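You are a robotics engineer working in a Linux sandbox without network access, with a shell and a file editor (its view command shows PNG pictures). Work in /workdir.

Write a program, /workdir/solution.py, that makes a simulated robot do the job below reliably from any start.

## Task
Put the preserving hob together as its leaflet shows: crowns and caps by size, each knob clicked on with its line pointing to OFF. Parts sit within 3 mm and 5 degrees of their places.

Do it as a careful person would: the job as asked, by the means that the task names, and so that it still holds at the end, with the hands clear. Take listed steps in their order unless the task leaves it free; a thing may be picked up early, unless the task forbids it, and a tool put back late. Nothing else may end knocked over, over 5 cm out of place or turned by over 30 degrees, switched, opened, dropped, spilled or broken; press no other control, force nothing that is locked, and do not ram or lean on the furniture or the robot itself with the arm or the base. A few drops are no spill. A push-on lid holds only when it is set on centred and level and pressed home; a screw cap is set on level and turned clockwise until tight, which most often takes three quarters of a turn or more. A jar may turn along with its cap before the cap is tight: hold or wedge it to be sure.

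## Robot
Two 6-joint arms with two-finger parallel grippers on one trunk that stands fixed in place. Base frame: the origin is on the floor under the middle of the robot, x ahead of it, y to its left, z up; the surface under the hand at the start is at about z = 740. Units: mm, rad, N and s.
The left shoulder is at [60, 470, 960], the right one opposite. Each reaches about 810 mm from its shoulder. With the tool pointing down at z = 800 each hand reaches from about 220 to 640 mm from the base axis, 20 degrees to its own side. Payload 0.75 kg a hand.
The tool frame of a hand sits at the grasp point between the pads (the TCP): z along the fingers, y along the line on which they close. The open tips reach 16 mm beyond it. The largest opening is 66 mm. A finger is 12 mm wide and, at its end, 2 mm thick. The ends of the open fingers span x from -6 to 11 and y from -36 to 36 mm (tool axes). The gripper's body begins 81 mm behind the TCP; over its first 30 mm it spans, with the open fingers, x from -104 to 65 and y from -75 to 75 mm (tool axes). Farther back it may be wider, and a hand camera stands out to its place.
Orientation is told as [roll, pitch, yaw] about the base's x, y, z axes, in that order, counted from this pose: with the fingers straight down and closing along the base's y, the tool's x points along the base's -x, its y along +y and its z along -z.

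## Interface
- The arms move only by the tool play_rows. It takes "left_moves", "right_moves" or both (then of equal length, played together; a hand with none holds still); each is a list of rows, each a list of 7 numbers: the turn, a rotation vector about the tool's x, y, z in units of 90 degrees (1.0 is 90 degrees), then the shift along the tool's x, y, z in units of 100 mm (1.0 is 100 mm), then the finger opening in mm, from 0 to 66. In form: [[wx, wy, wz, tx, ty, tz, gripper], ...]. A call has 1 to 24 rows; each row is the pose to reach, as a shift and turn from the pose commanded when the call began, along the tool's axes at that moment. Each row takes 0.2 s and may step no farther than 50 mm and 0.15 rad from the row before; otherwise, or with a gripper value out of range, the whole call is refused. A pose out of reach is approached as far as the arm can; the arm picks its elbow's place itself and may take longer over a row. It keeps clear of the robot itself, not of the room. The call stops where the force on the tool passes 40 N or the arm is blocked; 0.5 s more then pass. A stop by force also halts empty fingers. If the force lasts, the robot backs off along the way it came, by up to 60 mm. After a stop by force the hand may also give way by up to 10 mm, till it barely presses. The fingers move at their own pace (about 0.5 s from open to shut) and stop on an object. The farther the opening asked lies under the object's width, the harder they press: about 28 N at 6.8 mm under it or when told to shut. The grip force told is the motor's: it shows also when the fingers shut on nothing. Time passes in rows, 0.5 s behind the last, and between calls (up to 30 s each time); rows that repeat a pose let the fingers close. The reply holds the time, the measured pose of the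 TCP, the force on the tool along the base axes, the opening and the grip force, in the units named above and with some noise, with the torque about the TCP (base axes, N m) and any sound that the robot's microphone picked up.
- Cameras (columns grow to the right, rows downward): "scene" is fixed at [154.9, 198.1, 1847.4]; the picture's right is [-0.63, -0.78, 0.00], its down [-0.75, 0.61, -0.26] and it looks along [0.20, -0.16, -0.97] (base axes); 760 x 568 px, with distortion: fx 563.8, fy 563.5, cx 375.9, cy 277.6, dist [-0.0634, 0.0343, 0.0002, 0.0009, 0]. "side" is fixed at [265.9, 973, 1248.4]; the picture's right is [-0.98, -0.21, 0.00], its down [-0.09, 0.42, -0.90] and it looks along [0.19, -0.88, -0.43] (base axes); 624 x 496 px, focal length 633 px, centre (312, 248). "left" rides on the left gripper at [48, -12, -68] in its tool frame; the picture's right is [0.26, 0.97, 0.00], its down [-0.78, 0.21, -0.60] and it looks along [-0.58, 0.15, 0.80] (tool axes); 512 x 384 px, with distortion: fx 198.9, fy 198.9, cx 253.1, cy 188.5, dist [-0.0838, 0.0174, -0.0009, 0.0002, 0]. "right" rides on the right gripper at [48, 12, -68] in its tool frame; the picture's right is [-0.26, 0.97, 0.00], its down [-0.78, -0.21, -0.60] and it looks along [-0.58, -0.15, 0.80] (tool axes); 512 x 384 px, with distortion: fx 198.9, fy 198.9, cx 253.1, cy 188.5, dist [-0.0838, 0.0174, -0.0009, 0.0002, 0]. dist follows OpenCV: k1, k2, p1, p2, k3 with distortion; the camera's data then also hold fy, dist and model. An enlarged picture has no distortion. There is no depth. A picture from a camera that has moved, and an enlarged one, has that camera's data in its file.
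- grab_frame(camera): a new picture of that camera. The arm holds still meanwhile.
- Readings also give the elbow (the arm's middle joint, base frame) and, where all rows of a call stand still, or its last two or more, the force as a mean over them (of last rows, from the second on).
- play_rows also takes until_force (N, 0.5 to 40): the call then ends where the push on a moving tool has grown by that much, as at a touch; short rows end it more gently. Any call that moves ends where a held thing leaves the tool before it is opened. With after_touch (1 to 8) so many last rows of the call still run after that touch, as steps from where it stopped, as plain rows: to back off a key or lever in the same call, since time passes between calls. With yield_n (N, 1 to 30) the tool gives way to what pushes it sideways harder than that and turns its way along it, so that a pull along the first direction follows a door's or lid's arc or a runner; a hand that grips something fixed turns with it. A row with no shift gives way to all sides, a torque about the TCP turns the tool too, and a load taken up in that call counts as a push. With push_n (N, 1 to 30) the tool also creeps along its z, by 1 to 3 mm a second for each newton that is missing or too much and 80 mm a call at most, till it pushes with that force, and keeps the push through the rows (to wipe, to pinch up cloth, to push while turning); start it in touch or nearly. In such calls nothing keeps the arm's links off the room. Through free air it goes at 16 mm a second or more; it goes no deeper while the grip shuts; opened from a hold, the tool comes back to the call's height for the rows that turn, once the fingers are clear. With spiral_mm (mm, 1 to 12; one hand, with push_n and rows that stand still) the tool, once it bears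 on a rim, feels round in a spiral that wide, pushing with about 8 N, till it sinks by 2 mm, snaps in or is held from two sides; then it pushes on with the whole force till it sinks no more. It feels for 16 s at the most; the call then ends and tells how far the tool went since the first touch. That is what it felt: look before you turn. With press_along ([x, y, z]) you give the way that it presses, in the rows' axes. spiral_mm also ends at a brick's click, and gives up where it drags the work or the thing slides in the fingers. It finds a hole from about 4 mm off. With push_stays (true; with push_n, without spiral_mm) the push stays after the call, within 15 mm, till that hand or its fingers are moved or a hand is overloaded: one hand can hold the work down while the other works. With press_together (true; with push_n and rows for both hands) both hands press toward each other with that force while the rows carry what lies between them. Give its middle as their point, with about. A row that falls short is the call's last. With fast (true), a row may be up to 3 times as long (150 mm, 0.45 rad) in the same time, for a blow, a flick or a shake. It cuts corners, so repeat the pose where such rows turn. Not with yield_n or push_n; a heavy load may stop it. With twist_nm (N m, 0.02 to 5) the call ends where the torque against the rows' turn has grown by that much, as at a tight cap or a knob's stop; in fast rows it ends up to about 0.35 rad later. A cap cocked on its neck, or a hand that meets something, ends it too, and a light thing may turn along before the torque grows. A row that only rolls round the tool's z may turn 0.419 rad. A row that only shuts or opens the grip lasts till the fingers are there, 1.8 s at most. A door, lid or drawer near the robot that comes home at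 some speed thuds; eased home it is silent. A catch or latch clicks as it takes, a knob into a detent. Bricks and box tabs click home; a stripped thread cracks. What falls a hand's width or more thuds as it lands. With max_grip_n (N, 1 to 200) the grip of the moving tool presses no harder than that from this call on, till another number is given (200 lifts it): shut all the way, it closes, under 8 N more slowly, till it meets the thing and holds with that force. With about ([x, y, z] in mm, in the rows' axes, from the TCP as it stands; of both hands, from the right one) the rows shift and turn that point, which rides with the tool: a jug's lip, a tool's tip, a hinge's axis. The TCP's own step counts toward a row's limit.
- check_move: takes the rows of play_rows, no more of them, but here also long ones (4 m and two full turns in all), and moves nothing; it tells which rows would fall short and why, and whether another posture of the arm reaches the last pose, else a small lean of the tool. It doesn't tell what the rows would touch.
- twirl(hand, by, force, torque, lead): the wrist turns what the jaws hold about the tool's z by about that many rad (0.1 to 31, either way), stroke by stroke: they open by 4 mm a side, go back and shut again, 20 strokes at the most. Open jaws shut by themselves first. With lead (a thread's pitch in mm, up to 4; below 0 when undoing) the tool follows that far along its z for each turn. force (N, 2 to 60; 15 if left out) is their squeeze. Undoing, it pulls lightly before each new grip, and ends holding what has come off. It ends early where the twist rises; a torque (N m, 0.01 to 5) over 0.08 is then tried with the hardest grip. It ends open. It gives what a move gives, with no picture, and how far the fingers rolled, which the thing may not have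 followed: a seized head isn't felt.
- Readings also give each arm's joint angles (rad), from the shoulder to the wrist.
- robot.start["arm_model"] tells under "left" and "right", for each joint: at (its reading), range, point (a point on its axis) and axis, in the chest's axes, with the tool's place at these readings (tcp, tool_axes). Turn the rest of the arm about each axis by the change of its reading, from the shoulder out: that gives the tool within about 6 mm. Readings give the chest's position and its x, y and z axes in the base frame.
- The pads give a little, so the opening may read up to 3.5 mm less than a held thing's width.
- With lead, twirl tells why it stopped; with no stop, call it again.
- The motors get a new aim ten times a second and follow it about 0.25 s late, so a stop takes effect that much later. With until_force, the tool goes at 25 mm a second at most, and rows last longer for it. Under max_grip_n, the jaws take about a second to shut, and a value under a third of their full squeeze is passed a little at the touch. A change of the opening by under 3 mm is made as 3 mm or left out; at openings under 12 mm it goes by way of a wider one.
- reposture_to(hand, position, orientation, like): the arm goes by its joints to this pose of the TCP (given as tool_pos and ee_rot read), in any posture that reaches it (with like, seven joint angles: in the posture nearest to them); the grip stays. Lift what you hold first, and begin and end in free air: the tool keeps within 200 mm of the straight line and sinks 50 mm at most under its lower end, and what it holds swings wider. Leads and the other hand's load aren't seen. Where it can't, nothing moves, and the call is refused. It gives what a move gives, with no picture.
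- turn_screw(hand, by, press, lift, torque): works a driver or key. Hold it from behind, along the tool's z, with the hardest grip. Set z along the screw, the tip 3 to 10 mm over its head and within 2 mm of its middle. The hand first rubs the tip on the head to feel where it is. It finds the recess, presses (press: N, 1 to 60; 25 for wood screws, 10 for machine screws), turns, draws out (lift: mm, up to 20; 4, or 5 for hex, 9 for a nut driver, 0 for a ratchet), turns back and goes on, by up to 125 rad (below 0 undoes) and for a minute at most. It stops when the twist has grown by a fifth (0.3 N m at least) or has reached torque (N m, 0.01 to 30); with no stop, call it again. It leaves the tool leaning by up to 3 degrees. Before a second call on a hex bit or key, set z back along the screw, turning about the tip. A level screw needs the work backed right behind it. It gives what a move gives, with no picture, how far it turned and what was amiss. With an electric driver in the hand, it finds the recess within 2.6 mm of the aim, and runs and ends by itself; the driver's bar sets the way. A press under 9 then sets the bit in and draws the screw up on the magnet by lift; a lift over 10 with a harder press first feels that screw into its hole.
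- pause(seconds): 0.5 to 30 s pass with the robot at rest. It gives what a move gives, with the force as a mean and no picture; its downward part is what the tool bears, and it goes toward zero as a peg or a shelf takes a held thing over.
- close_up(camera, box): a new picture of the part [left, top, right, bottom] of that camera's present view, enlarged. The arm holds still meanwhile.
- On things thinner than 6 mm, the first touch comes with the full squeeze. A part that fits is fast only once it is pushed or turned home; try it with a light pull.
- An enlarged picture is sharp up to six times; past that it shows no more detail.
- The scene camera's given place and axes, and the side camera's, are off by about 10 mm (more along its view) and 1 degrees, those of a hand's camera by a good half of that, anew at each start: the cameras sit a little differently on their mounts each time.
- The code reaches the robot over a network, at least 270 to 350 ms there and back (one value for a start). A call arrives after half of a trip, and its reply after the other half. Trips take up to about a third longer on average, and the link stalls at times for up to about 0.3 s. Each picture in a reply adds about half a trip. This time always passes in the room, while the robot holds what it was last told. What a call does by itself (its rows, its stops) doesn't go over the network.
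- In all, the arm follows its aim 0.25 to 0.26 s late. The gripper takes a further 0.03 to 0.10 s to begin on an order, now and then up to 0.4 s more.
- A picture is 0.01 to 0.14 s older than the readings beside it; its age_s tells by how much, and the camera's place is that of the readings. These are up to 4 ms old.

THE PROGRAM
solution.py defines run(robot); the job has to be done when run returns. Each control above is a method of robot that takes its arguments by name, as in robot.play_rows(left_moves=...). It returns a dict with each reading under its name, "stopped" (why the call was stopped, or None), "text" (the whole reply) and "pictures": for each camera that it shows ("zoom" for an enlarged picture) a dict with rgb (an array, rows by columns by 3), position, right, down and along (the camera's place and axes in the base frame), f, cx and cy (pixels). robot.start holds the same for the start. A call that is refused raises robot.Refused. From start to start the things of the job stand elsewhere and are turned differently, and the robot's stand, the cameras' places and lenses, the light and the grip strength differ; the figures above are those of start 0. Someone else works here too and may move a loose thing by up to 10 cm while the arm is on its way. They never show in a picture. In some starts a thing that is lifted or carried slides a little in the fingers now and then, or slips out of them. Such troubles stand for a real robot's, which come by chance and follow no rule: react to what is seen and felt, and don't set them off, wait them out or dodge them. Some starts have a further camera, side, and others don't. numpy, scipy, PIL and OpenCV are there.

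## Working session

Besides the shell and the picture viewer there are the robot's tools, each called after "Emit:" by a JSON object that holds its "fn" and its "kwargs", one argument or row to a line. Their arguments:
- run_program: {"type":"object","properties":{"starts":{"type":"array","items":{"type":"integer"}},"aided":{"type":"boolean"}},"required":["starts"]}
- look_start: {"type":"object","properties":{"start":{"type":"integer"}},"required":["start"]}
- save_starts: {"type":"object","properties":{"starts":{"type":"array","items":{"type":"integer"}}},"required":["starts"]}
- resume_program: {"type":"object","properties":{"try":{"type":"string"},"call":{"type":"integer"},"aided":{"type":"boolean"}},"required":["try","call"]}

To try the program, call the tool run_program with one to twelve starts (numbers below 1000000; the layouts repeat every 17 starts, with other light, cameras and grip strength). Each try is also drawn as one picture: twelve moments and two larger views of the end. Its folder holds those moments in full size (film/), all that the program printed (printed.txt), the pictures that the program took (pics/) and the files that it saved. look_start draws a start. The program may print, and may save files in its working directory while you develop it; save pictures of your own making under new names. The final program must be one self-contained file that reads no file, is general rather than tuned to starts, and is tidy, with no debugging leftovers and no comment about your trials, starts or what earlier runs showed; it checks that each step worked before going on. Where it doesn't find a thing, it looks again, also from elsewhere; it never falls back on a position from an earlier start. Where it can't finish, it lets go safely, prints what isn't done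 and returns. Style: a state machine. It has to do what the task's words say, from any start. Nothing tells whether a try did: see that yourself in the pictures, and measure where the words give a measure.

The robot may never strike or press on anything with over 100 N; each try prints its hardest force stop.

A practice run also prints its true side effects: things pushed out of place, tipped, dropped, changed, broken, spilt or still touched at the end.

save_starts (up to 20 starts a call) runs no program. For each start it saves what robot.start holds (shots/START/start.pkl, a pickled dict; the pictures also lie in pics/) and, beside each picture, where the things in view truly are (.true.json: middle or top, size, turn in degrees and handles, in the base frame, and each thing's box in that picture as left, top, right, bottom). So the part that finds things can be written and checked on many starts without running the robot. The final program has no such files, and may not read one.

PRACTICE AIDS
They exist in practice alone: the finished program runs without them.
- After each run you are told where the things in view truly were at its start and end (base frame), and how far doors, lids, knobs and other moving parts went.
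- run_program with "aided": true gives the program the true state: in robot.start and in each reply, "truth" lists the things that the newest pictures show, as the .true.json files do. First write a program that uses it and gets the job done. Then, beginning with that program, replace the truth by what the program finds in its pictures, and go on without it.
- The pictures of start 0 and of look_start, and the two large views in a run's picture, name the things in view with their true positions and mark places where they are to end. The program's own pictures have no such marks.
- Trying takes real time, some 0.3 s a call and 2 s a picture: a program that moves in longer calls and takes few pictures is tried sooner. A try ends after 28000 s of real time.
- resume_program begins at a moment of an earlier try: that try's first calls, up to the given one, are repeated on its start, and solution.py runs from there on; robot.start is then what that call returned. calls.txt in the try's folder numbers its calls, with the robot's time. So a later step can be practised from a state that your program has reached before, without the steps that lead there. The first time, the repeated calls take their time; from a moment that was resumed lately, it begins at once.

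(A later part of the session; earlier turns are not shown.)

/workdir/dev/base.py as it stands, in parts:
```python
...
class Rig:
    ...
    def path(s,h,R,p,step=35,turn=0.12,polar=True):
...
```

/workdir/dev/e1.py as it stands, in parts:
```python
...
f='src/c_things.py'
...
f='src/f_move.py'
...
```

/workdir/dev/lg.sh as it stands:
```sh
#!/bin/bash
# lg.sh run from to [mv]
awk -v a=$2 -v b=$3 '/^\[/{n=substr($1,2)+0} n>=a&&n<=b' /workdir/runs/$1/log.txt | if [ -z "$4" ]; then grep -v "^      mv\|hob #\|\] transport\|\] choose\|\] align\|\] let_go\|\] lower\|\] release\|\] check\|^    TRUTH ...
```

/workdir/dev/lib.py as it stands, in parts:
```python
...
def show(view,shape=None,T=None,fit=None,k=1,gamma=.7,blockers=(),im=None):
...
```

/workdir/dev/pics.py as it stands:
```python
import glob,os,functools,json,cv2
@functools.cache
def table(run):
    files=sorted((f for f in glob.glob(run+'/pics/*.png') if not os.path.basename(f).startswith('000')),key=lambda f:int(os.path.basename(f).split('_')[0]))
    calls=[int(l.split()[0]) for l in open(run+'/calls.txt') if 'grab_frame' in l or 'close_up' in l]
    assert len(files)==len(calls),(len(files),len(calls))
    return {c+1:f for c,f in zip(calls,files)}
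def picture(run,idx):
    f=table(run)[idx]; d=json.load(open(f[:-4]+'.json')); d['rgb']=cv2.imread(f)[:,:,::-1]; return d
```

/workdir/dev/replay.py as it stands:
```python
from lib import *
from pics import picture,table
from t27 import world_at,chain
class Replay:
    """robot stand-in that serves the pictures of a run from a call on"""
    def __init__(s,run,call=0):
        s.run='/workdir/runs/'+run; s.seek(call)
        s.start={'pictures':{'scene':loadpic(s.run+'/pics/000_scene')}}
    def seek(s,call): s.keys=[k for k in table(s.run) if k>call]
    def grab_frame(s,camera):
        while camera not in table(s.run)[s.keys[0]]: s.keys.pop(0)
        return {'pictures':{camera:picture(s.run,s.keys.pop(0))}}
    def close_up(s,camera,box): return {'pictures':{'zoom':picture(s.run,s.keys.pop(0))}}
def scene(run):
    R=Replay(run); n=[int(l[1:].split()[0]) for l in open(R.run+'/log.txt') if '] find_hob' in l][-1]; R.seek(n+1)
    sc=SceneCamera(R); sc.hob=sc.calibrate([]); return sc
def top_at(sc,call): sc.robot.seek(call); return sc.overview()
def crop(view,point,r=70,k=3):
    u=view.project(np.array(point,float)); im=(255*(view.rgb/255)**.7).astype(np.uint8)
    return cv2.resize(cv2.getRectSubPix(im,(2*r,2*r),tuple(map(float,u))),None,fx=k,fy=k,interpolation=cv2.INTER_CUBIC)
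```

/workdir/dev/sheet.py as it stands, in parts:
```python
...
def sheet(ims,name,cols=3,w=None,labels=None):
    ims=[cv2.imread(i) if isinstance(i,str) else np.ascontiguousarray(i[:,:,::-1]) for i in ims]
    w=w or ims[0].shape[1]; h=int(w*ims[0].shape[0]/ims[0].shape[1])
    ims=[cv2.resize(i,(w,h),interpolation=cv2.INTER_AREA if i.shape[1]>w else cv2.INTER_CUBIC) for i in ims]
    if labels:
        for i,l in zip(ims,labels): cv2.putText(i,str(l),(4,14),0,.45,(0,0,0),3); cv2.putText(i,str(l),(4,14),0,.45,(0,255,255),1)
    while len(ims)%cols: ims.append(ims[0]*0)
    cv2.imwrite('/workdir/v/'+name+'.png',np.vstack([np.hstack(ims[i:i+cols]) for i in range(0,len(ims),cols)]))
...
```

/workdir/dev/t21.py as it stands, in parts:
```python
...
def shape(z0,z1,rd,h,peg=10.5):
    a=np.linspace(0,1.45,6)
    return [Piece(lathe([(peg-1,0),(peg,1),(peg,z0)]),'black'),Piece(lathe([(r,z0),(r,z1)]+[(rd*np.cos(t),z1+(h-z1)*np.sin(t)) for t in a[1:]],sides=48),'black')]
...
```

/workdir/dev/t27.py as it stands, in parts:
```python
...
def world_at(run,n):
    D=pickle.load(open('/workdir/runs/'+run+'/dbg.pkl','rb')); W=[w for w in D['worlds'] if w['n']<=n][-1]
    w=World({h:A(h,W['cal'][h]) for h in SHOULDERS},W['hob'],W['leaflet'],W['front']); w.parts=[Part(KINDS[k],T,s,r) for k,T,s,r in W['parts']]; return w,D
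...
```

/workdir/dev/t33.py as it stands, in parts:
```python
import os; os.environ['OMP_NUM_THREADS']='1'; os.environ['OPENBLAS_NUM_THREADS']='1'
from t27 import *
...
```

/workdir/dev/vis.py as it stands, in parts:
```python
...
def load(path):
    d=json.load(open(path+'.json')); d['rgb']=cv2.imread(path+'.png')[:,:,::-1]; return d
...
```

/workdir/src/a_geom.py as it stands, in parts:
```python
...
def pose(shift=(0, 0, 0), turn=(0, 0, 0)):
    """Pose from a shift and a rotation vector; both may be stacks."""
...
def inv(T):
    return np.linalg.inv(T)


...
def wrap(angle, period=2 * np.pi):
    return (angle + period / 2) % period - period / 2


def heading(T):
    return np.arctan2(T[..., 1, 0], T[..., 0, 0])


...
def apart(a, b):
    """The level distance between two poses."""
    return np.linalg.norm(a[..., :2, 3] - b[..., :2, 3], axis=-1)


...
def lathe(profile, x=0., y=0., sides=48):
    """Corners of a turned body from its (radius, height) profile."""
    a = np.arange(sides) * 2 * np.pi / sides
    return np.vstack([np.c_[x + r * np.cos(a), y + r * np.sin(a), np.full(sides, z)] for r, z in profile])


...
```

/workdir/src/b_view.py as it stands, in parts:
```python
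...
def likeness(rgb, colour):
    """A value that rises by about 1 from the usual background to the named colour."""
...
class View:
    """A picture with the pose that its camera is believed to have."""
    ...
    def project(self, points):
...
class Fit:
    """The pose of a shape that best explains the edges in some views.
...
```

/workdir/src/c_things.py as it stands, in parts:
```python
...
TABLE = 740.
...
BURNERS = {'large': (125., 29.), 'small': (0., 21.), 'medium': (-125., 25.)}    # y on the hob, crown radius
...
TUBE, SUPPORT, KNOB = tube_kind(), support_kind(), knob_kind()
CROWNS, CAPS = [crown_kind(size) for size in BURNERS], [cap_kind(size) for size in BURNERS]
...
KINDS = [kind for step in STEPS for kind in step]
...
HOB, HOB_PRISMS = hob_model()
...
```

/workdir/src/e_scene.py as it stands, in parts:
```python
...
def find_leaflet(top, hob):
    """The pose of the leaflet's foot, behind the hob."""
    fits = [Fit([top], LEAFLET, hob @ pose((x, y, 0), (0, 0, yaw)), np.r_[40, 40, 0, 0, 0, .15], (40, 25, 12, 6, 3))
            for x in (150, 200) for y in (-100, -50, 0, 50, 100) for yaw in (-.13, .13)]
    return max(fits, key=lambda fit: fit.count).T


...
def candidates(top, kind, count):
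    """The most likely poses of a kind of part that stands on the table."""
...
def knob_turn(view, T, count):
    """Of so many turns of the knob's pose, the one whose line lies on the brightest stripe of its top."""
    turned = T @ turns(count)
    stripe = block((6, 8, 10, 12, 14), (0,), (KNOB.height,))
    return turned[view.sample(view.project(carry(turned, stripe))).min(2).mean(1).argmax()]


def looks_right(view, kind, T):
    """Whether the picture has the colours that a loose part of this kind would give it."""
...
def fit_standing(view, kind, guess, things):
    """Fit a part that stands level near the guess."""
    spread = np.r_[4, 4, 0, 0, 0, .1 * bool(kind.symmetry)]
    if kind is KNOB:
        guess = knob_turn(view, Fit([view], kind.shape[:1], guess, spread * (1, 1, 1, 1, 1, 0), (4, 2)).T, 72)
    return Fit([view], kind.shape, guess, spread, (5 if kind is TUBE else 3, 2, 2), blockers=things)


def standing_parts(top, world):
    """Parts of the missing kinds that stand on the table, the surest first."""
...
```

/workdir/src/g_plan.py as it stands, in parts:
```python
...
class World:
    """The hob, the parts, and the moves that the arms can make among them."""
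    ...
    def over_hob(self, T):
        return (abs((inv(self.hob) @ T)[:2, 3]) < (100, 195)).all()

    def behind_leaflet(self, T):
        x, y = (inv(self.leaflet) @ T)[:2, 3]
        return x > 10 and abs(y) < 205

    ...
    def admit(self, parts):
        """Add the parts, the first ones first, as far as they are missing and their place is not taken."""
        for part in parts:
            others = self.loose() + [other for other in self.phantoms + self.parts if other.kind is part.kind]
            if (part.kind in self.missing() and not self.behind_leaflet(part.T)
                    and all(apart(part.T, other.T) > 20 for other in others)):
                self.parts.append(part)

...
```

View /workdir/v/a.png

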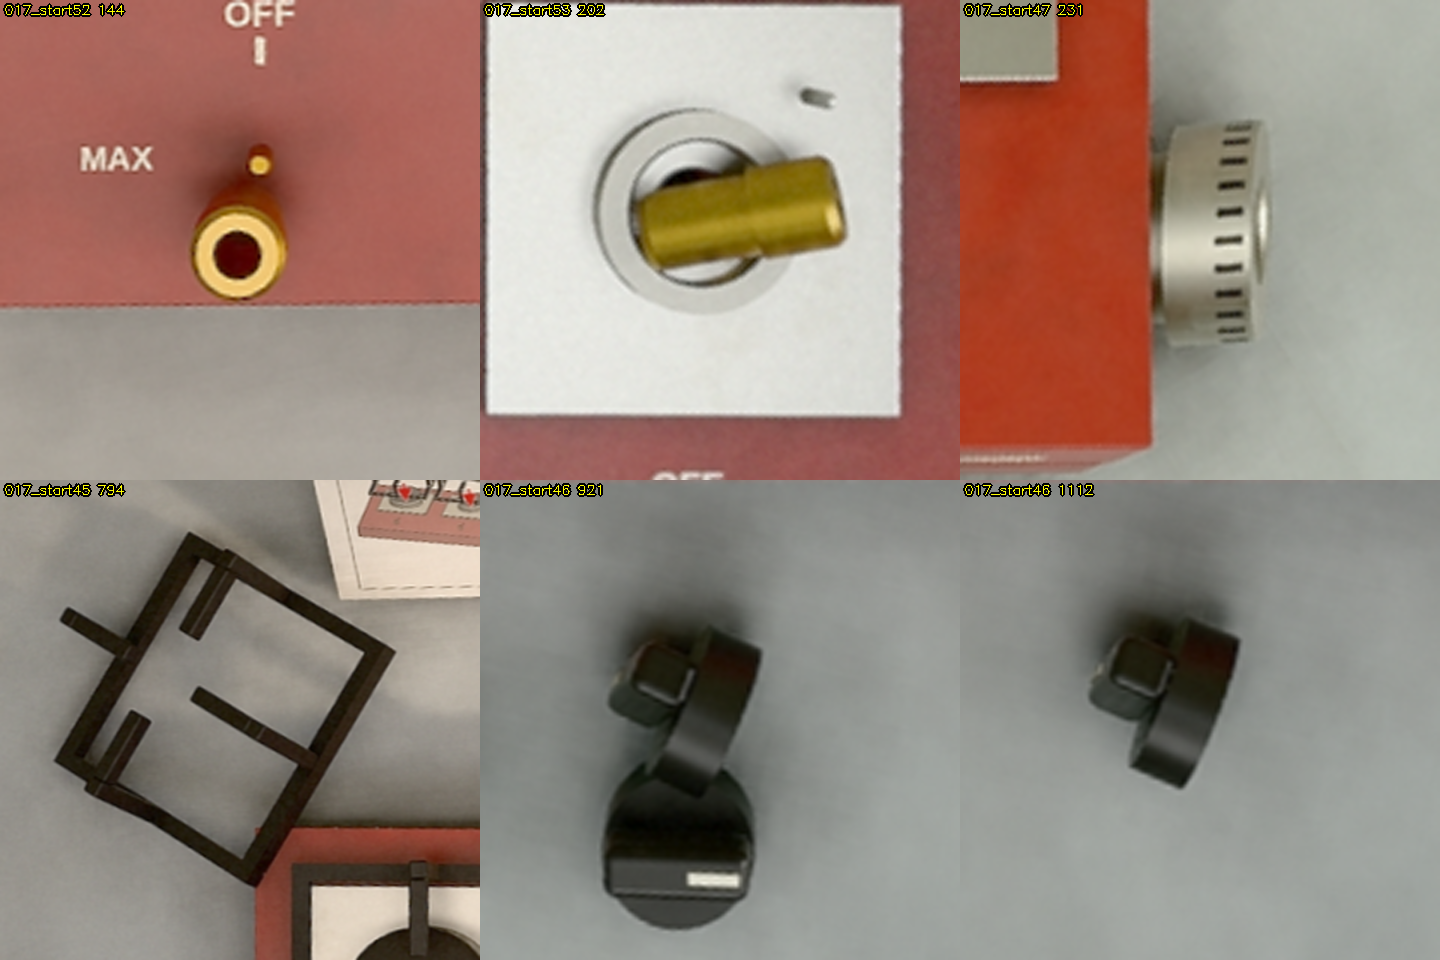

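```bash
cd /workdir/dev; ./lg.sh 017_start52 0 142 | grep -v "stand #\|held #\|OFF" | cut -c1-150; grep -h -m1 "^    loose" ../runs/01[3-7]*/log.txt | sort | uniq -c; echo; ./lg.sh 017_start45 790 870 | cut -c1-150 | head -30; echo;  ./lg.sh 017_start46 915 1120 | grep -v "^\[.*\(grasp\|inspect\)\|held #\|OFF" | cut -c1-150 | head -50
```

```text
[0 0s 0r] start 
 sync left 1 True [0.6 -0.1 -0. ] [0. 0. 0. 0. 0. 0.]
 sync right 3 True [-0.1 -0.1 -0. ] [0. 0. 0. 0. 0. 0.]
[4 10s 3r] find_hob 
 SETBACK 10 in find_hob -> seek_hob
[5 10s 3r] seek_hob 
[19 38s 14r] start 
 sync left 20 True [-1.4 1.1 0.2] [4.2 -3.9 2. -0.5 -3.1 2.6]
 sync right 22 True [-0.1 -0.4 -0.2] [-2.3 0.3 -2.3 3. -2.4 -1.3]
[23 42s 15r] find_hob 
[35 42s 28r] calibrate 
 calib left True 6 [-3.9 2.7 -2.8 0.6 -2.2 0.1] 4.0
 calib right True 6 [-1.8 -2.1 -3.4 0.2 -1.1 0.1] 1.7
[61 105s 59r] survey 
 loose 13 seated 0
[70 105s 67r] search 
[112 172s 97r] survey 
 loose 14 seated 0
[123 180s 111r] approach mixer tube left tilt 0 from [375.1 164.6 740. ] to [536.2 145.3 762. ] seat 0 cost 0.6
[130 195s 116r] grasp 
 HARNESS drop tube 0.31 [426.5 148.4 813.6]
[142 213s 124r] mishap 
 SETBACK 11 in mishap -> let_go
      2     loose 13 seated 0
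      3     loose 14 seated 0
     47     loose 15 seated 0

[792 1092s 651r] mishap 
 SETBACK 15 in mishap -> let_go
[794 1096s 651r] survey 
 sync left 795 True [-0.4 0. 0.2] [-2.6 24.3 -39.4 3.6 28.8 -1.8]
 fallen? pan support [718.5 342.4 750. ] 41 share 1.00 n 435 at [712.3 337.8 766.5] lean 23
 fallen? pan support [768. 531.9 750. ] 42 share 0.01 n 5 at [772.4 477.5 758.1] lean 14
 loose 4 seated 11
 SETBACK 20 in choose -> survey
[803 1102s 663r] survey 
 fallen? pan support [718.5 342.8 750. ] 41 share 1.00 n 434 at [712.3 337.8 766.6] lean 23
 fallen? pan support [768. 531.5 750. ] 42 share 0.01 n 3 at [772.8 475.8 758.2] lean 14
 loose 3 seated 11
[810 1102s 672r] search 
[850 1175s 700r] survey 
 fallen? pan support [718.5 342.8 750. ] 41 share 0.32 n 142 at [720.3 353.5 740.1] lean 1
 fallen? pan support [768. 531.5 750. ] 42 share 0.02 n 10 at [736.3 480.9 740. ] lean 0
 loose 3 seated 11
 SETBACK 25 in choose -> survey
[859 1183s 710r] survey 
 fallen? pan support [718.1 342.1 750. ] 41 share 0.83 n 358 at [711.7 336.9 768.5] lean 24
 fallen? pan support [768. 531.5 750. ] 42 share 0.01 n 6 at [771.3 479.8 756.3] lean 14
 loose 4 seated 11
 SETBACK 30 in choose -> survey
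[866 1183s 721r] survey 
 fallen? pan support [718.8 342.8 750. ] 42 share 0.82 n 355 at [711.6 336.7 768.2] lean 24
 fallen? pan support [768. 531.9 750. ] 42 share 0.01 n 5 at [772.6 477.3 758.2] lean 14
 loose 3 seated 11

[919 1332s 789r] mishap 
 SETBACK 15 in mishap -> let_go
[921 1336s 789r] survey 
 fallen? knob [391.4 -31.8 750. ] 41 share 0.60 n 12 at [366.9 -37.1 767. ] lean 178
 fallen? knob [421.1 -126.7 750. ] 24 share 0.00 n 0 at [438.4 -121.3 768.1] lean 132
 loose 2 seated 12
[932 1342s 800r] search 
[972 1409s 826r] survey 
 fallen? knob [391.4 -28.6 750. ] 41 share 0.50 n 10 at [365.9 -37. 767. ] lean 179
 fallen? knob [421.1 -127.7 750. ] 23 share 0.00 n 0 at [437.3 -121.9 768.1] lean 132
 fallen? knob [405.9 27.6 750. ] 10 share 0.45 n 14 at [403.1 30.3 794.2] lean 177
 loose 2 seated 12
[983 1418s 836r] approach knob left tilt 8 from [362.7 -37.1 740. ] to [493.5 146.2 782.3] seat 0 cost 0.6
 stand #149 pic988 knob share 0.84 n 93 x [0.9 1.2 -1.4 0.2 -0.2 1.6] lean 0.3
 stand #150 pic991 knob share 0.79 n 88 x [-0.5 -0.3 0.1 0.1 -0.2 0.4] lean 0.5
 HARNESS no press
[1014 1468s 854r] tug 
[1015 1472s 857r] back_off 
[1027 1487s 865r] press 
 SOUND 1031 ['heard: snap']
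 HARNESS deaf
[1032 1498s 876r] tug 
 SOUND 1033 ['heard: pop']
[1033 1501s 879r] back_off 
[1045 1515s 890r] press 
 SOUND 1048 ['heard: snap']
 stand #164 pic1055 knob share 0.71 n 63 x [0.4 0.2 -0.5 0.1 -0.4 0.3] lean 0.5
[1054 1529s 901r] survey 
 fallen? knob [394.6 -31.1 750. ] 40 share 0.49 n 36 at [398. -30.4 768.4] lean 134
 fallen? knob [421.1 -127.4 750. ] 23 share 0.00 n 0 at [423.2 -108.3 758. ] lean 90
 fallen? knob [501.4 143.8 802. ] 21 share 0.57 n 12 at [505.6 136.3 822. ] lean 132
 loose 1 seated 13
[1065 1537s 912r] approach knob right tilt 0 from [385. 34.3 740. ] to [495.4 -103.8 782.3] seat 2 cost 1.5
 stand #166 pic1070 knob share 0.90 n 99 x [-0.8 -0.4 0.2 0. -0. -0.6] lean 0.0
 stand #167 pic1073 knob share 0.89 n 97 x [-0.1 -0.1 -0.2 -0. -0. -0.1] lean 0.0
[1092 1585s 932r] press 
 SOUND 1095 ['heard: snap']
 stand #173 pic1102 knob share 0.87 n 79 x [0.1 0.1 -0.1 0.2 -0.8 -0.2] lean 0.9
[1101 1600s 943r] survey 
 fallen? knob [394.6 1.1 750. ] 56 share 0.48 n 36 at [398.3 -30.5 768.1] lean 133
 fallen? knob [421.1 -127.4 750. ] 23 share 0.00 n 0 at [423.2 -106.8 758. ] lean 90
 fallen? knob [502.7 -100.2 802. ] 21 share 1.00 n 42 at [498.5 -103.5 794. ] lean 0
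 fallen? knob [501.7 144.1 802. ] 22 share 1.00 n 42 at [496.8 145.2 794. ] lean 2
 loose 0 seated 14
 SETBACK 20 in choose -> survey
[1112 1607s 956r] survey 
 fallen? knob [394.6 1.1 750. ] 56 share 0.50 n 37 at [398.2 -30.5 768.2] lean 134
 fallen? knob [421.1 -127.7 750. ] 23 share 0.00 n 0 at [422.8 -106. 758. ] lean 90
 fallen? knob [502.7 -100.6 802. ] 21 share 1.00 n 42 at [498.5 -103.6 794. ] lean 0
 fallen? knob [501.7 144.1 802. ] 22 share 1.00 n 42 at [496.8 145.2 794. ] lean 2
```

```bash
cd /workdir/dev; grep -h -A5 "HARNESS deaf\|HARNESS no press" ../runs/017*/log.txt | grep -v "^--" | cut -c1-130 | sed 's/  */ /g' | grep "HARN\|mv\|SOUND\|\] [br]" | head -60; for f in ../runs/01[3-7]*/log.txt; do l=$(grep -m1 "^    loose" $f); [[ "$l" == *15* ]] || echo $f $(grep -m2 "^    loose" $f); done
```

```text
 HARNESS no press
 mv 736 d [0.2 0.4 8. ] miss [-0.4 0.7 -1.2 0.3 0.1 -0.1] F [-1. -1.5 -6.6] w 10.8 
[736 1015s 634r] back_off 
 mv 737 d [ 0.4 -0.7 18.6] miss [-1.6 1.4 -0.9 0.2 0.2 -0. ] F [-1.6 0.5 -6.1] w 10.8 
 HARNESS deaf
 mv 907 d [-0.5 -0. 8. ] miss [-0.1 -0.3 -7.8 -0. 0.1 0.1] F [ 0.6 -1.6 -15.4] w 10.8 
[908 1248s 792r] release 
 mv 910 d [ 0. 0. 25.] miss [ 0.1 0.1 -0.1 -0.2 0.1 0.1] F [-0.2 1.1 -4.4] w 20.9 
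 HARNESS no press
 mv 979 d [0.9 0.1 8. ] miss [-0.4 -0.1 -0.1 0.2 -0.1 0.1] F [ 5.1 -5.4 -4.9] w 10.9 
[979 1320s 825r] back_off 
 mv 980 d [ 0.4 0.1 17.6] miss [-1.5 1.1 -1.2 0.3 -0. 0.1] F [ 1.6 -0.6 -5.1] w 10.9 
 HARNESS no press
 mv 1015 d [-0.8 0.2 8. ] miss [ 0.8 -0.3 -1.7 0.3 -0. -0.1] F [ 5. -4.6 -5.2] w 10.8 
[1015 1472s 857r] back_off 
 mv 1016 d [-0.8 0.3 19.3] miss [ 1.4 -1.3 -1.5 -0. -0.4 -0. ] F [ 2.4 -0.5 -5. ] w 10.8 
 HARNESS deaf
 SOUND 1033 ['heard: pop']
 mv 1033 d [-0.7 -0.4 8. ] miss [ 0.8 -0.6 3.3 -0.4 -0.4 -0.1] F [ 10.6 -10.4 -3.9] w 10.8 
[1033 1501s 879r] back_off 
 mv 1034 d [-0.8 0.6 15.6] miss [-1.9 1.5 -0.1 -0. -0. -0.1] F [-0.3 -1.2 -5.4] w 10.8 
 HARNESS no press
 mv 882 d [1. 0.7 8. ] miss [-1.5 -0.9 -3. -0.3 0.2 -0.4] F [ 0.4 1.5 -5.8] w 10.9 
[882 1240s 758r] back_off 
 mv 883 d [ 1.5 0.9 20.7] miss [-0.1 -2.1 -2.2 -0.2 0.2 -0. ] F [ 1.7 2. -5.2] w 10.9 
 HARNESS deaf
 SOUND 899 ['heard: pop']
 mv 899 d [ 1. -0.1 8. ] miss [-1. -0. -0.2 0. 0. -0. ] F [-0.3 -0.5 -5. ] w 10.9 
[899 1264s 782r] back_off 
 mv 900 d [ 1. 0. 19.7] miss [-1.4 -0.6 -1.4 -0. 0.1 0.1] F [ 0.6 -0.1 -6. ] w 10.9 
 HARNESS no press
 mv 929 d [1.6 0.6 8. ] miss [-1.1 -0.3 -1.6 0.3 0.3 -0.3] F [ 4.1 -3.8 -5.9] w 10.8 
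[929 1328s 772r] back_off 
 mv 930 d [ 1.1 0.3 19. ] miss [ 0.4 2.3 -2. 0.3 0.1 0. ] F [-0.3 0.1 -5.2] w 10.8 
 HARNESS deaf
 mv 944 d [2. 0.1 8. ] miss [-2.6 0. -8.1 0.1 0.4 -0.1] F [ -5.7 3.5 -16.2] w 10.8 
[945 1352s 791r] release 
 mv 947 d [ 0. 0. 24.3] miss [-0.2 0.5 -1. 0.3 0.3 -0.1] F [-1.8 1.6 -4.9] w 20.7 
 HARNESS no press
 mv 755 d [-0.5 0.3 8. ] miss [-0.6 0.3 -2.7 0.3 0.3 0. ] F [ 4.8 -4.4 -7. ] w 10.8 
[755 1093s 628r] back_off 
 mv 756 d [ 0.6 -0.3 20.4] miss [-0.5 -0.6 0.3 0.1 0.2 -0.3] F [ 0.1 -0.1 -6.4] w 10.8 
 HARNESS deaf
 mv 876 d [2.6 0.1 8. ] miss [-2.9 -0. -8. -0.5 0.6 0.1] F [ 1.9 3.5 -15.2] w 10.8 
[877 1274s 740r] release 
 mv 879 d [ 0. 0. 27.7] miss [-0.8 -0.6 -1.1 -0.2 0.3 -0.1] F [-1.3 -1. -4.7] w 20.6 
 HARNESS no press
 mv 1085 d [-0.6 0.1 8. ] miss [-0.6 0.2 -2.5 -0. 0. -0.4] F [ 9.9 -6.2 -6.2] w 10.7 
[1085 1528s 897r] back_off 
 mv 1086 d [ 0.6 -0.2 19.7] miss [-2.5 1.6 -2.2 0.3 0.5 -0. ] F [-0.8 0. -5.2] w 10.7 
 HARNESS deaf
 mv 1101 d [ 0. -0.1 8. ] miss [-0.3 0.1 -7.6 -0. 0.2 0.1] F [ 9.1 -7.1 -15.7] w 10.7 
[1102 1552s 917r] release 
 mv 1104 d [-0. 0. 28.6] miss [-2. 1.3 -2.9 0.4 0.6 -0.1] F [-0.2 -0.4 -5.8] w 20.7 
../runs/013_start13/log.txt loose 13 seated 0 loose 15 seated 0
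../runs/016_start36/log.txt loose 14 seated 0 loose 15 seated 0
../runs/017_start44/log.txt loose 14 seated 0 loose 15 seated 0
../runs/017_start52/log.txt loose 13 seated 0 loose 14 seated 0
../runs/017_start53/log.txt loose 14 seated 0 loose 15 seated 0
```

```bash
cd /workdir/dev; cat > t37.py <<'EOF'
from replay import *
NAMES={'mixer tube':TUBE,'pan support':SUPPORT,'hob knob':KNOB}
for s_,a_,b_ in zip(BURNERS,CROWNS,CAPS): NAMES[s_+' burner crown']=a_; NAMES[s_+' burner cap']=b_
def first(run):
    sc=scene(run); n=[int(l[1:].split()[0]) for l in open(sc.robot.run+'/log.txt') if '] survey' in l][0]
    top=top_at(sc,n+1); w,D=world_at(run,n+30); w.parts=[]
    truth=D['truths'][0][1]; hob=[t for t in truth if t['name']=='preserving hob'][0]
    M=w.hob@inv(pose((*(np.array(hob['centre'][:2])+[0,10]),TABLE)))
    return sc,top,w,[(NAMES[t['name']],M@pose((*t['centre'][:2],TABLE),(0,0,np.radians(t['yaw']+90)))) for t in truth if t['name'] in NAMES]
if __name__=='__main__':
  ims=[];lab=[]
  for run in sys.argv[1:]:
    sc,top,w,truth=first(run); w.admit(standing_parts(top,w))
    for kind,T in truth:
        if not any(p.kind is kind and apart(p.T,T)<15 for p in w.parts):
            cs=candidates(top,kind,60); d=[apart(c,T) for c in cs]; i=int(np.argmin(d)); f=fit_standing(top,kind,cs[i],[(HOB,w.hob)])
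            print(run,kind.name,T[:2,3],'rank',i,'dist',round(d[i],1),'share',round(f.share,2),f.count,looks_right(top,kind,f.T))
            im=show(top,fit=f,k=3); u=top.project(T[:3,3]+[0,0,15])*3; ims.append(cv2.getRectSubPix(im,(360,360),tuple(map(float,u)))); lab.append(run)
    for p in w.parts:
        if not any(p.kind is kind and apart(p.T,T)<15 for kind,T in truth): print('  false',p.kind.name,p.T[:2,3])
  sheet(ims,'a',4,360,lab)
EOF
python3 t37.py 013_start13 016_start36 017_start44 017_start52 017_start53
```

```text
Traceback (most recent call last):
  File "/workdir/dev/t37.py", line 13, in <module>
    sc,top,w,truth=first(run); w.admit(standing_parts(top,w))
                   ~~~~~^^^^^
  File "/workdir/dev/t37.py", line 6, in first
    top=top_at(sc,n+1); w,D=world_at(run,n+30); w.parts=[]
                            ~~~~~~~~^^^^^^^^^^
  File "/workdir/dev/t27.py", line 6, in world_at
    D=pickle.load(open('/workdir/runs/'+run+'/dbg.pkl','rb')); W=[w for w in D['worlds'] if w['n']<=n][-1]
                                                                             ~^^^^^^^^^^
KeyError: 'worlds'
```

View /workdir/v/a.png

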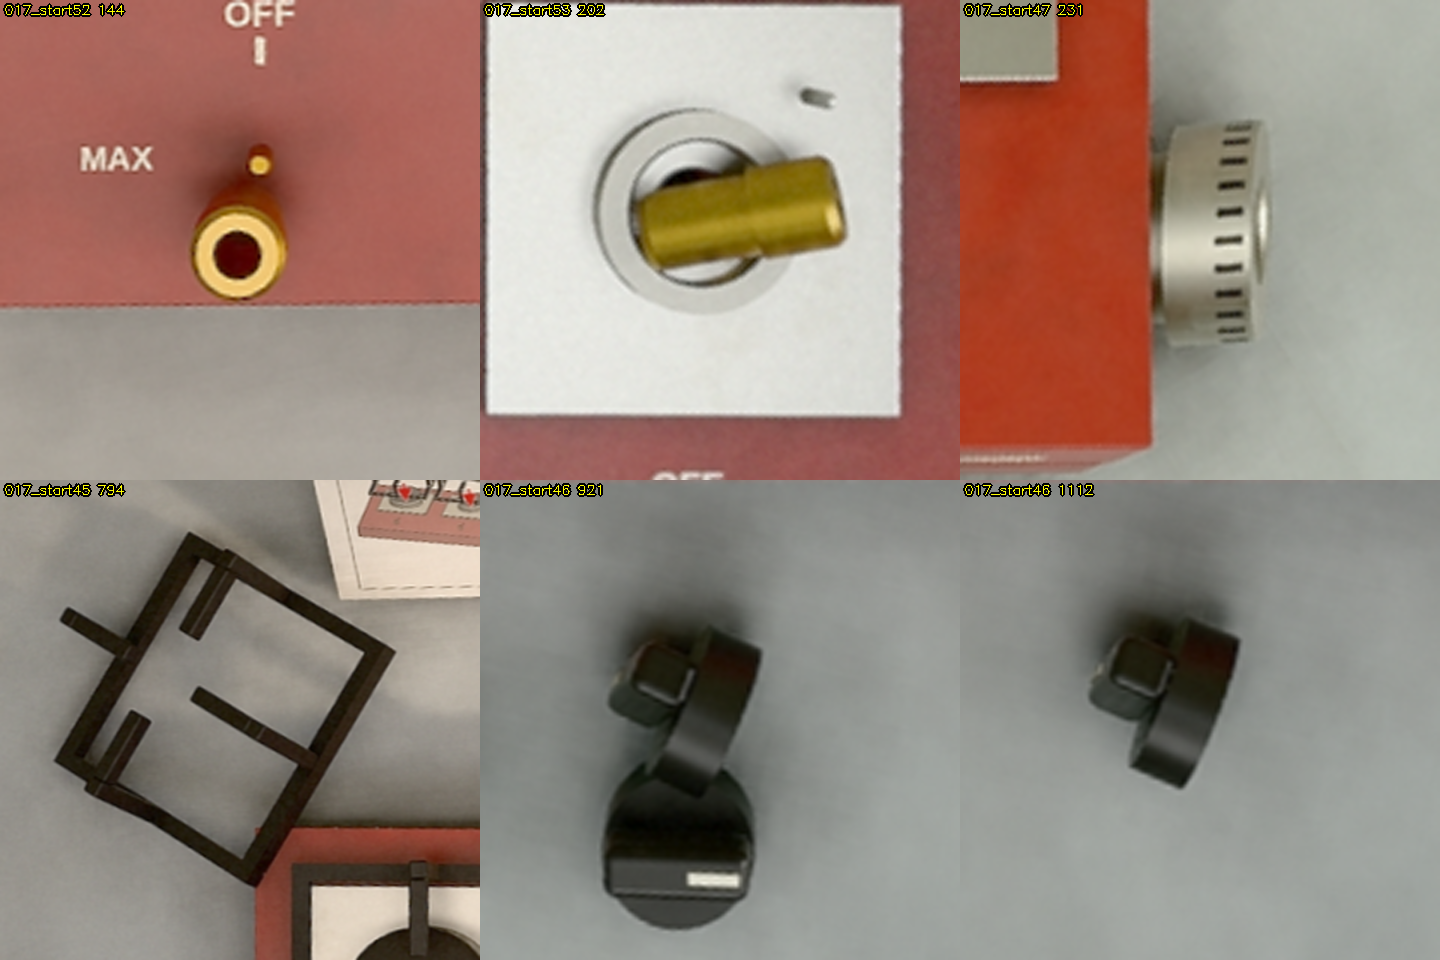

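```bash
cd /workdir/dev; python3 - <<'EOF'
s=open('t37.py').read()
s=s.replace("w,D=world_at(run,n+30); w.parts=[]","D=pickle.load(open(sc.robot.run+'/dbg.pkl','rb')); w=World({},sc.hob,find_leaflet(top,sc.hob),250)")
open('t37.py','w').write(s)
EOF
python3 t37.py 013_start13 016_start36 017_start44 017_start52 017_start53
```

```text
013_start13 pan support [333.   405.15] rank 1 dist 2.8 share 0.61 263 True
013_start13 pan support [497.97 511.38] rank 2 dist 4.4 share 0.49 218 True
016_start36 pan support [344.49 233.05] rank 0 dist 4.1 share 0.47 209 True
017_start44 pan support [467.61 385.34] rank 2 dist 5.9 share 0.58 259 True
017_start52 knob [363.77 -55.06] rank 2 dist 5.1 share 0.5 53 True
017_start53 knob [ 346.42 -115.03] rank 0 dist 6.7 share 0.32 35 True
```

View /workdir/v/a.png

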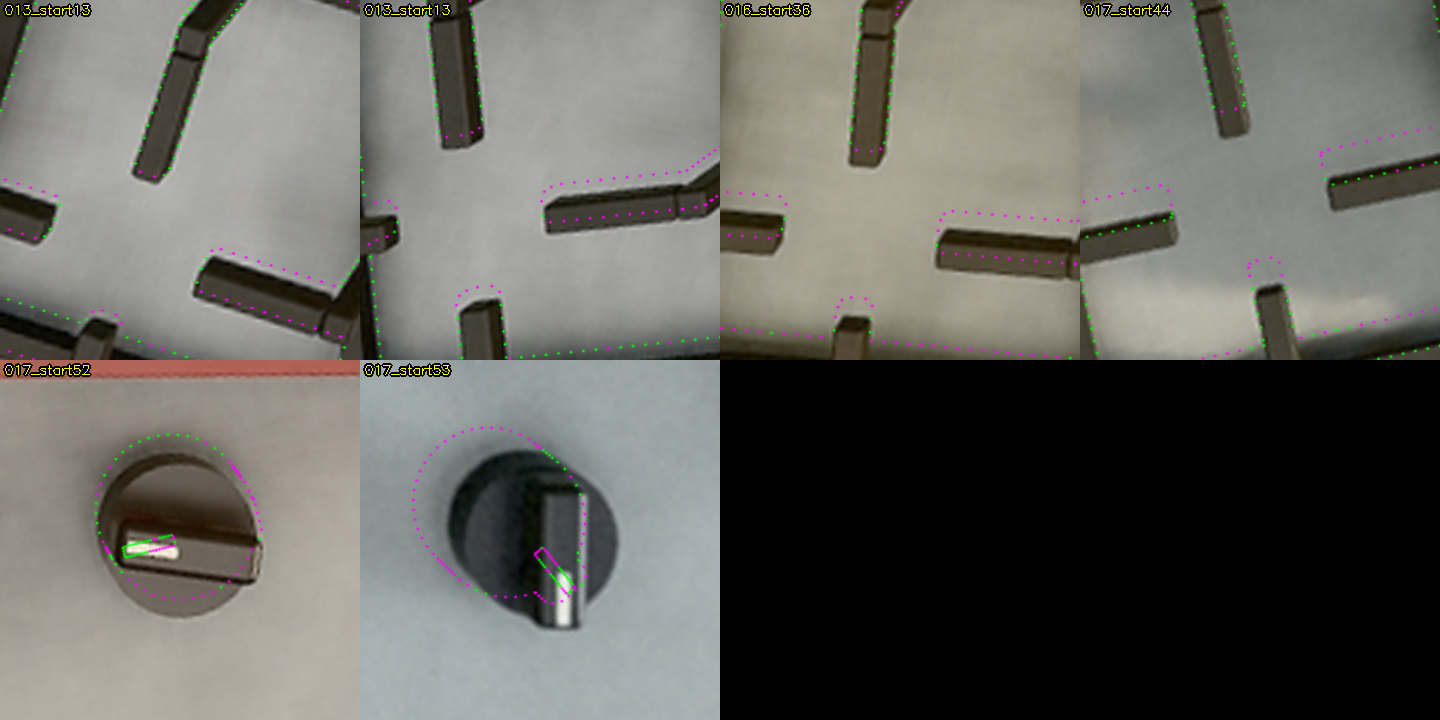

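```bash
cd /workdir/dev; mkdir -p cache; cat > t38.py <<'EOF'
import os; os.environ['OMP_NUM_THREADS']='1'; os.environ['OPENBLAS_NUM_THREADS']='1'
from t37 import *
import multiprocessing as mp, lib
cv2.setNumThreads(1)
def cached(run):
    f=f'cache/first_{run}.pkl'
    if not os.path.exists(f):
        sc,top,w,truth=first(run); p=dict(top.picture); p['rgb']=top.rgb.round().astype(np.uint8)
        pickle.dump((p,top.T,w.hob,w.leaflet,[(KINDS.index(k),T) for k,T in truth]),open(f,'wb'))
    p,T,hob,leaf,truth=pickle.load(open(f,'rb')); return View(p,T),World({},hob,leaf,250),[(KINDS[k],T) for k,T in truth]
def one(run):
    try: top,w,truth=cached(run)
    except Exception as e: return run,None,repr(e)
    t=time.time(); out=[]
    for kind in KINDS:
        for rank,g in enumerate(lib.candidates(top,kind,12)):
            if w.over_hob(g) or w.behind_leaflet(g): continue
            f=lib.fit_standing(top,kind,g,[(HOB,w.hob)])
            near=[(k,T) for k,T in truth if apart(T,f.T)<6]
            tag='other' if near and near[0][0] is not kind else 'true' if near else 'false'
            yaw=abs(wrap(heading(inv(near[0][1])@f.T),2*np.pi/kind.symmetry)) if tag=='true' and kind.symmetry else 0
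            out.append((kind.name,tag,f.share,bool(lib.looks_right(top,kind,f.T)),[i for i,(k,T) in enumerate(truth) if apart(T,f.T)<6],rank,yaw))
    return run,[k.name for k,T in truth],out,time.time()-t
if __name__=='__main__':
    if len(sys.argv)>1: exec(open(sys.argv[1]).read(),lib.__dict__)
    runs=[r for r in sorted(os.listdir('/workdir/runs')) if r[:3]>='013']
    with mp.Pool(2) as P: R=P.map(one,runs)
    print([r for r in R if r[1] is None]); R=[r for r in R if r[1]]; print(len(R),'time',np.mean([r[3] for r in R]))
    for kind in KINDS:
        best=[max([(o[2],r[0][4:],o[6]) for o in r[2] if o[0]==kind.name and o[4]==[i] and o[3]],default=(0,r[0][4:],0)) for r in R for i,n in enumerate(r[1]) if n==kind.name]
        bad=lambda tag:np.array(sorted([o[2] for r in R for o in r[2] if o[0]==kind.name and o[1]==tag and o[3]])[::-1][:4])
        print(kind.name,kind.least_share,'true low',[(round(b[0],2),b[1]) for b in sorted(best)[:4]],'yaw',np.array(sorted(b[2] for b in best)[-3:]),'other',bad('other'),'false',bad('false'))
EOF
time python3 t38.py
```

```text
[]
52 time 1.0448641914587755
mixer tube 0.3 true low [(0.31, 'start6'), (0.41, 'start40'), (0.44, 'start47'), (0.48, 'start50')] yaw [0 0 0] other [0.43 0.42 0.42 0.41] false [0.35 0.26 0.22 0.21]
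large crown 0.55 true low [(0.73, 'start32'), (0.79, 'start24'), (0.81, 'start3'), (0.81, 'start29')] yaw [0 0 0] other [0.73 0.72 0.71 0.65] false [0.37 0.36 0.34 0.31]
small crown 0.55 true low [(0.75, 'start2'), (0.76, 'start22'), (0.77, 'start2'), (0.77, 'start29')] yaw [0 0 0] other [0.45 0.44 0.44 0.43] false [0.51 0.45 0.43 0.38]
medium crown 0.55 true low [(0.76, 'start2'), (0.76, 'start2'), (0.77, 'start37'), (0.79, 'start35')] yaw [0 0 0] other [0.61 0.59 0.58 0.58] false [0.41 0.4  0.35 0.34]
large cap 0.65 true low [(0.87, 'start46'), (0.88, 'start29'), (0.9, 'start13'), (0.91, 'start35')] yaw [0 0 0] other [0.38 0.38 0.37 0.37] false [0.38 0.36 0.35 0.35]
small cap 0.65 true low [(0.91, 'start29'), (0.93, 'start13'), (0.93, 'start35'), (0.95, 'start27')] yaw [0 0 0] other [0.41 0.39 0.39 0.39] false [0.54 0.54 0.39 0.38]
medium cap 0.65 true low [(0.88, 'start13'), (0.89, 'start36'), (0.9, 'start44'), (0.91, 'start35')] yaw [0 0 0] other [0.51 0.42 0.36 0.35] false [0.55 0.38 0.36 0.35]
pan support 0.65 true low [(0, 'start44'), (0.47, 'start13'), (0.47, 'start36'), (0.6, 'start13')] yaw [0.01 0.01 0.02] other [] false [0.59 0.47 0.45 0.45]
knob 0.65 true low [(0, 'start53'), (0.5, 'start52'), (0.88, 'start35'), (0.91, 'start32')] yaw [0.06 0.07 0.37] other [0.23 0.22 0.22 0.21] false [0.41 0.4  0.4  0.39]
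real	0m44.111s
user	1m18.766s
sys	0m1.446s
```

```bash
cd /workdir/dev; cat > v1.py <<'EOF'
def slopes(rgb, colour):
    gy, gx = np.gradient(likeness(cv2.GaussianBlur(rgb, (0, 0), .7), colour))
    return np.array([gx, gy]) / (np.hypot(abs(gx), abs(gy)) + (.12 if colour=='black' else .05))
EOF
cat > v2.py <<'EOF'
def fit_standing(view, kind, guess, things):
    spread = np.r_[4, 4, 0, 0, 0, .1 * bool(kind.symmetry)]
    def fit(T):
        if kind is KNOB:
            T = knob_turn(view, Fit([view], kind.shape[:1], T, spread * (1, 1, 1, 1, 1, 0), (4, 2)).T, 72)
        return Fit([view], kind.shape, T, spread, (5 if kind is TUBE else 3, 2, 2), blockers=things)
    best = fit(guess)
    if .2 < best.share < .85:
        best = max([best] + [fit(T) for T in pose(lathe([(4.5, 0)], sides=6)) @ guess], key=Fit.evidence)
    return best
EOF
cat v1.py v2.py > v3.py; for v in v1 v2 v3; do python3 t38.py $v.py; done
```

```text
[]
52 time 1.0522358830158527
mixer tube 0.3 true low [(0.31, 'start6'), (0.41, 'start40'), (0.44, 'start47'), (0.48, 'start50')] yaw [0 0 0] other [0.43 0.42 0.42 0.41] false [0.35 0.26 0.22 0.21]
large crown 0.55 true low [(0.73, 'start32'), (0.79, 'start24'), (0.81, 'start3'), (0.81, 'start29')] yaw [0 0 0] other [0.73 0.72 0.71 0.65] false [0.37 0.36 0.34 0.31]
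small crown 0.55 true low [(0.75, 'start2'), (0.76, 'start22'), (0.77, 'start2'), (0.77, 'start29')] yaw [0 0 0] other [0.45 0.44 0.44 0.43] false [0.51 0.45 0.43 0.38]
medium crown 0.55 true low [(0.76, 'start2'), (0.76, 'start2'), (0.77, 'start37'), (0.79, 'start35')] yaw [0 0 0] other [0.61 0.59 0.58 0.58] false [0.41 0.4  0.35 0.34]
large cap 0.65 true low [(0.87, 'start46'), (0.88, 'start29'), (0.9, 'start13'), (0.91, 'start35')] yaw [0 0 0] other [0.39 0.38 0.38 0.38] false [0.38 0.36 0.35 0.35]
small cap 0.65 true low [(0.91, 'start29'), (0.93, 'start13'), (0.93, 'start35'), (0.95, 'start27')] yaw [0 0 0] other [0.45 0.43 0.41 0.39] false [0.39 0.39 0.38 0.38]
medium cap 0.65 true low [(0.88, 'start13'), (0.89, 'start36'), (0.9, 'start44'), (0.91, 'start35')] yaw [0 0 0] other [0.42 0.38 0.36 0.36] false [0.55 0.38 0.38 0.38]
pan support 0.65 true low [(0, 'start44'), (0.47, 'start36'), (0.6, 'start13'), (0.73, 'start45')] yaw [0.01 0.01 0.02] other [] false [0.59 0.46 0.45 0.45]
knob 0.65 true low [(0.88, 'start35'), (0.91, 'start32'), (0.92, 'start51'), (0.93, 'start35')] yaw [0.06 0.06 0.07] other [0.25 0.25 0.23 0.23] false [0.42 0.42 0.4  0.4 ]
[]
52 time 3.200547076188601
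mixer tube 0.3 true low [(0.5, 'start40'), (0.54, 'start6'), (0.55, 'start6'), (0.57, 'start27')] yaw [0 0 0] other [0.44 0.42 0.42 0.41] false [0.4  0.35 0.31 0.28]
large crown 0.55 true low [(0.73, 'start32'), (0.79, 'start24'), (0.81, 'start3'), (0.81, 'start29')] yaw [0 0 0] other [0.73 0.72 0.71 0.65] false [0.4  0.39 0.37 0.37]
small crown 0.55 true low [(0.76, 'start22'), (0.77, 'start29'), (0.77, 'start30'), (0.77, 'start7')] yaw [0 0 0] other [0.45 0.44 0.44 0.43] false [0.51]
medium crown 0.55 true low [(0.76, 'start2'), (0.76, 'start2'), (0.77, 'start37'), (0.79, 'start35')] yaw [0 0 0] other [0.61 0.59 0.59 0.59] false [0.41 0.4  0.36 0.35]
large cap 0.65 true low [(0.87, 'start46'), (0.88, 'start29'), (0.9, 'start13'), (0.91, 'start35')] yaw [0 0 0] other [0.39 0.38 0.38 0.38] false [0.41 0.39 0.38 0.37]
small cap 0.65 true low [(0.91, 'start29'), (0.93, 'start13'), (0.93, 'start35'), (0.95, 'start27')] yaw [0 0 0] other [0.46 0.46 0.45 0.45] false [0.55 0.54 0.54 0.41]
medium cap 0.65 true low [(0.88, 'start13'), (0.89, 'start36'), (0.9, 'start44'), (0.91, 'start35')] yaw [0 0 0] other [0.52 0.42 0.4  0.39] false [0.55 0.38 0.38 0.37]
pan support 0.65 true low [(0.75, 'start45'), (0.82, 'start44'), (0.84, 'start36'), (0.84, 'start45')] yaw [0.01 0.01 0.01] other [] false [0.48 0.45 0.45 0.45]
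knob 0.65 true low [(0.88, 'start35'), (0.91, 'start32'), (0.92, 'start51'), (0.93, 'start35')] yaw [0.06 0.06 0.07] other [0.28 0.25 0.24 0.24] false [0.44 0.43 0.42 0.41]
[]
52 time 3.470337235010587
mixer tube 0.3 true low [(0.5, 'start40'), (0.54, 'start6'), (0.55, 'start6'), (0.57, 'start27')] yaw [0 0 0] other [0.44 0.42 0.42 0.41] false [0.4  0.35 0.31 0.28]
large crown 0.55 true low [(0.73, 'start32'), (0.79, 'start24'), (0.81, 'start3'), (0.81, 'start29')] yaw [0 0 0] other [0.73 0.72 0.71 0.65] false [0.4  0.39 0.37 0.37]
small crown 0.55 true low [(0.76, 'start22'), (0.77, 'start29'), (0.77, 'start30'), (0.77, 'start7')] yaw [0 0 0] other [0.45 0.44 0.44 0.43] false [0.51]
medium crown 0.55 true low [(0.76, 'start2'), (0.76, 'start2'), (0.77, 'start37'), (0.79, 'start35')] yaw [0 0 0] other [0.61 0.59 0.59 0.59] false [0.41 0.4  0.36 0.35]
large cap 0.65 true low [(0.87, 'start46'), (0.88, 'start29'), (0.9, 'start13'), (0.91, 'start35')] yaw [0 0 0] other [0.39 0.39 0.38 0.38] false [0.41 0.39 0.38 0.37]
small cap 0.65 true low [(0.91, 'start29'), (0.93, 'start13'), (0.93, 'start35'), (0.95, 'start27')] yaw [0 0 0] other [0.46 0.45 0.45 0.43] false [0.55 0.41 0.39 0.39]
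medium cap 0.65 true low [(0.88, 'start13'), (0.89, 'start36'), (0.9, 'start44'), (0.91, 'start35')] yaw [0 0 0] other [0.42 0.42 0.42 0.38] false [0.55 0.43 0.4  0.38]
pan support 0.65 true low [(0.75, 'start45'), (0.82, 'start44'), (0.84, 'start36'), (0.84, 'start45')] yaw [0.01 0.01 0.01] other [] false [0.47 0.46 0.45 0.45]
knob 0.65 true low [(0.88, 'start35'), (0.91, 'start32'), (0.92, 'start51'), (0.93, 'start35')] yaw [0.06 0.06 0.07] other [0.25 0.25 0.25 0.25] false [0.46 0.46 0.43 0.42]
```

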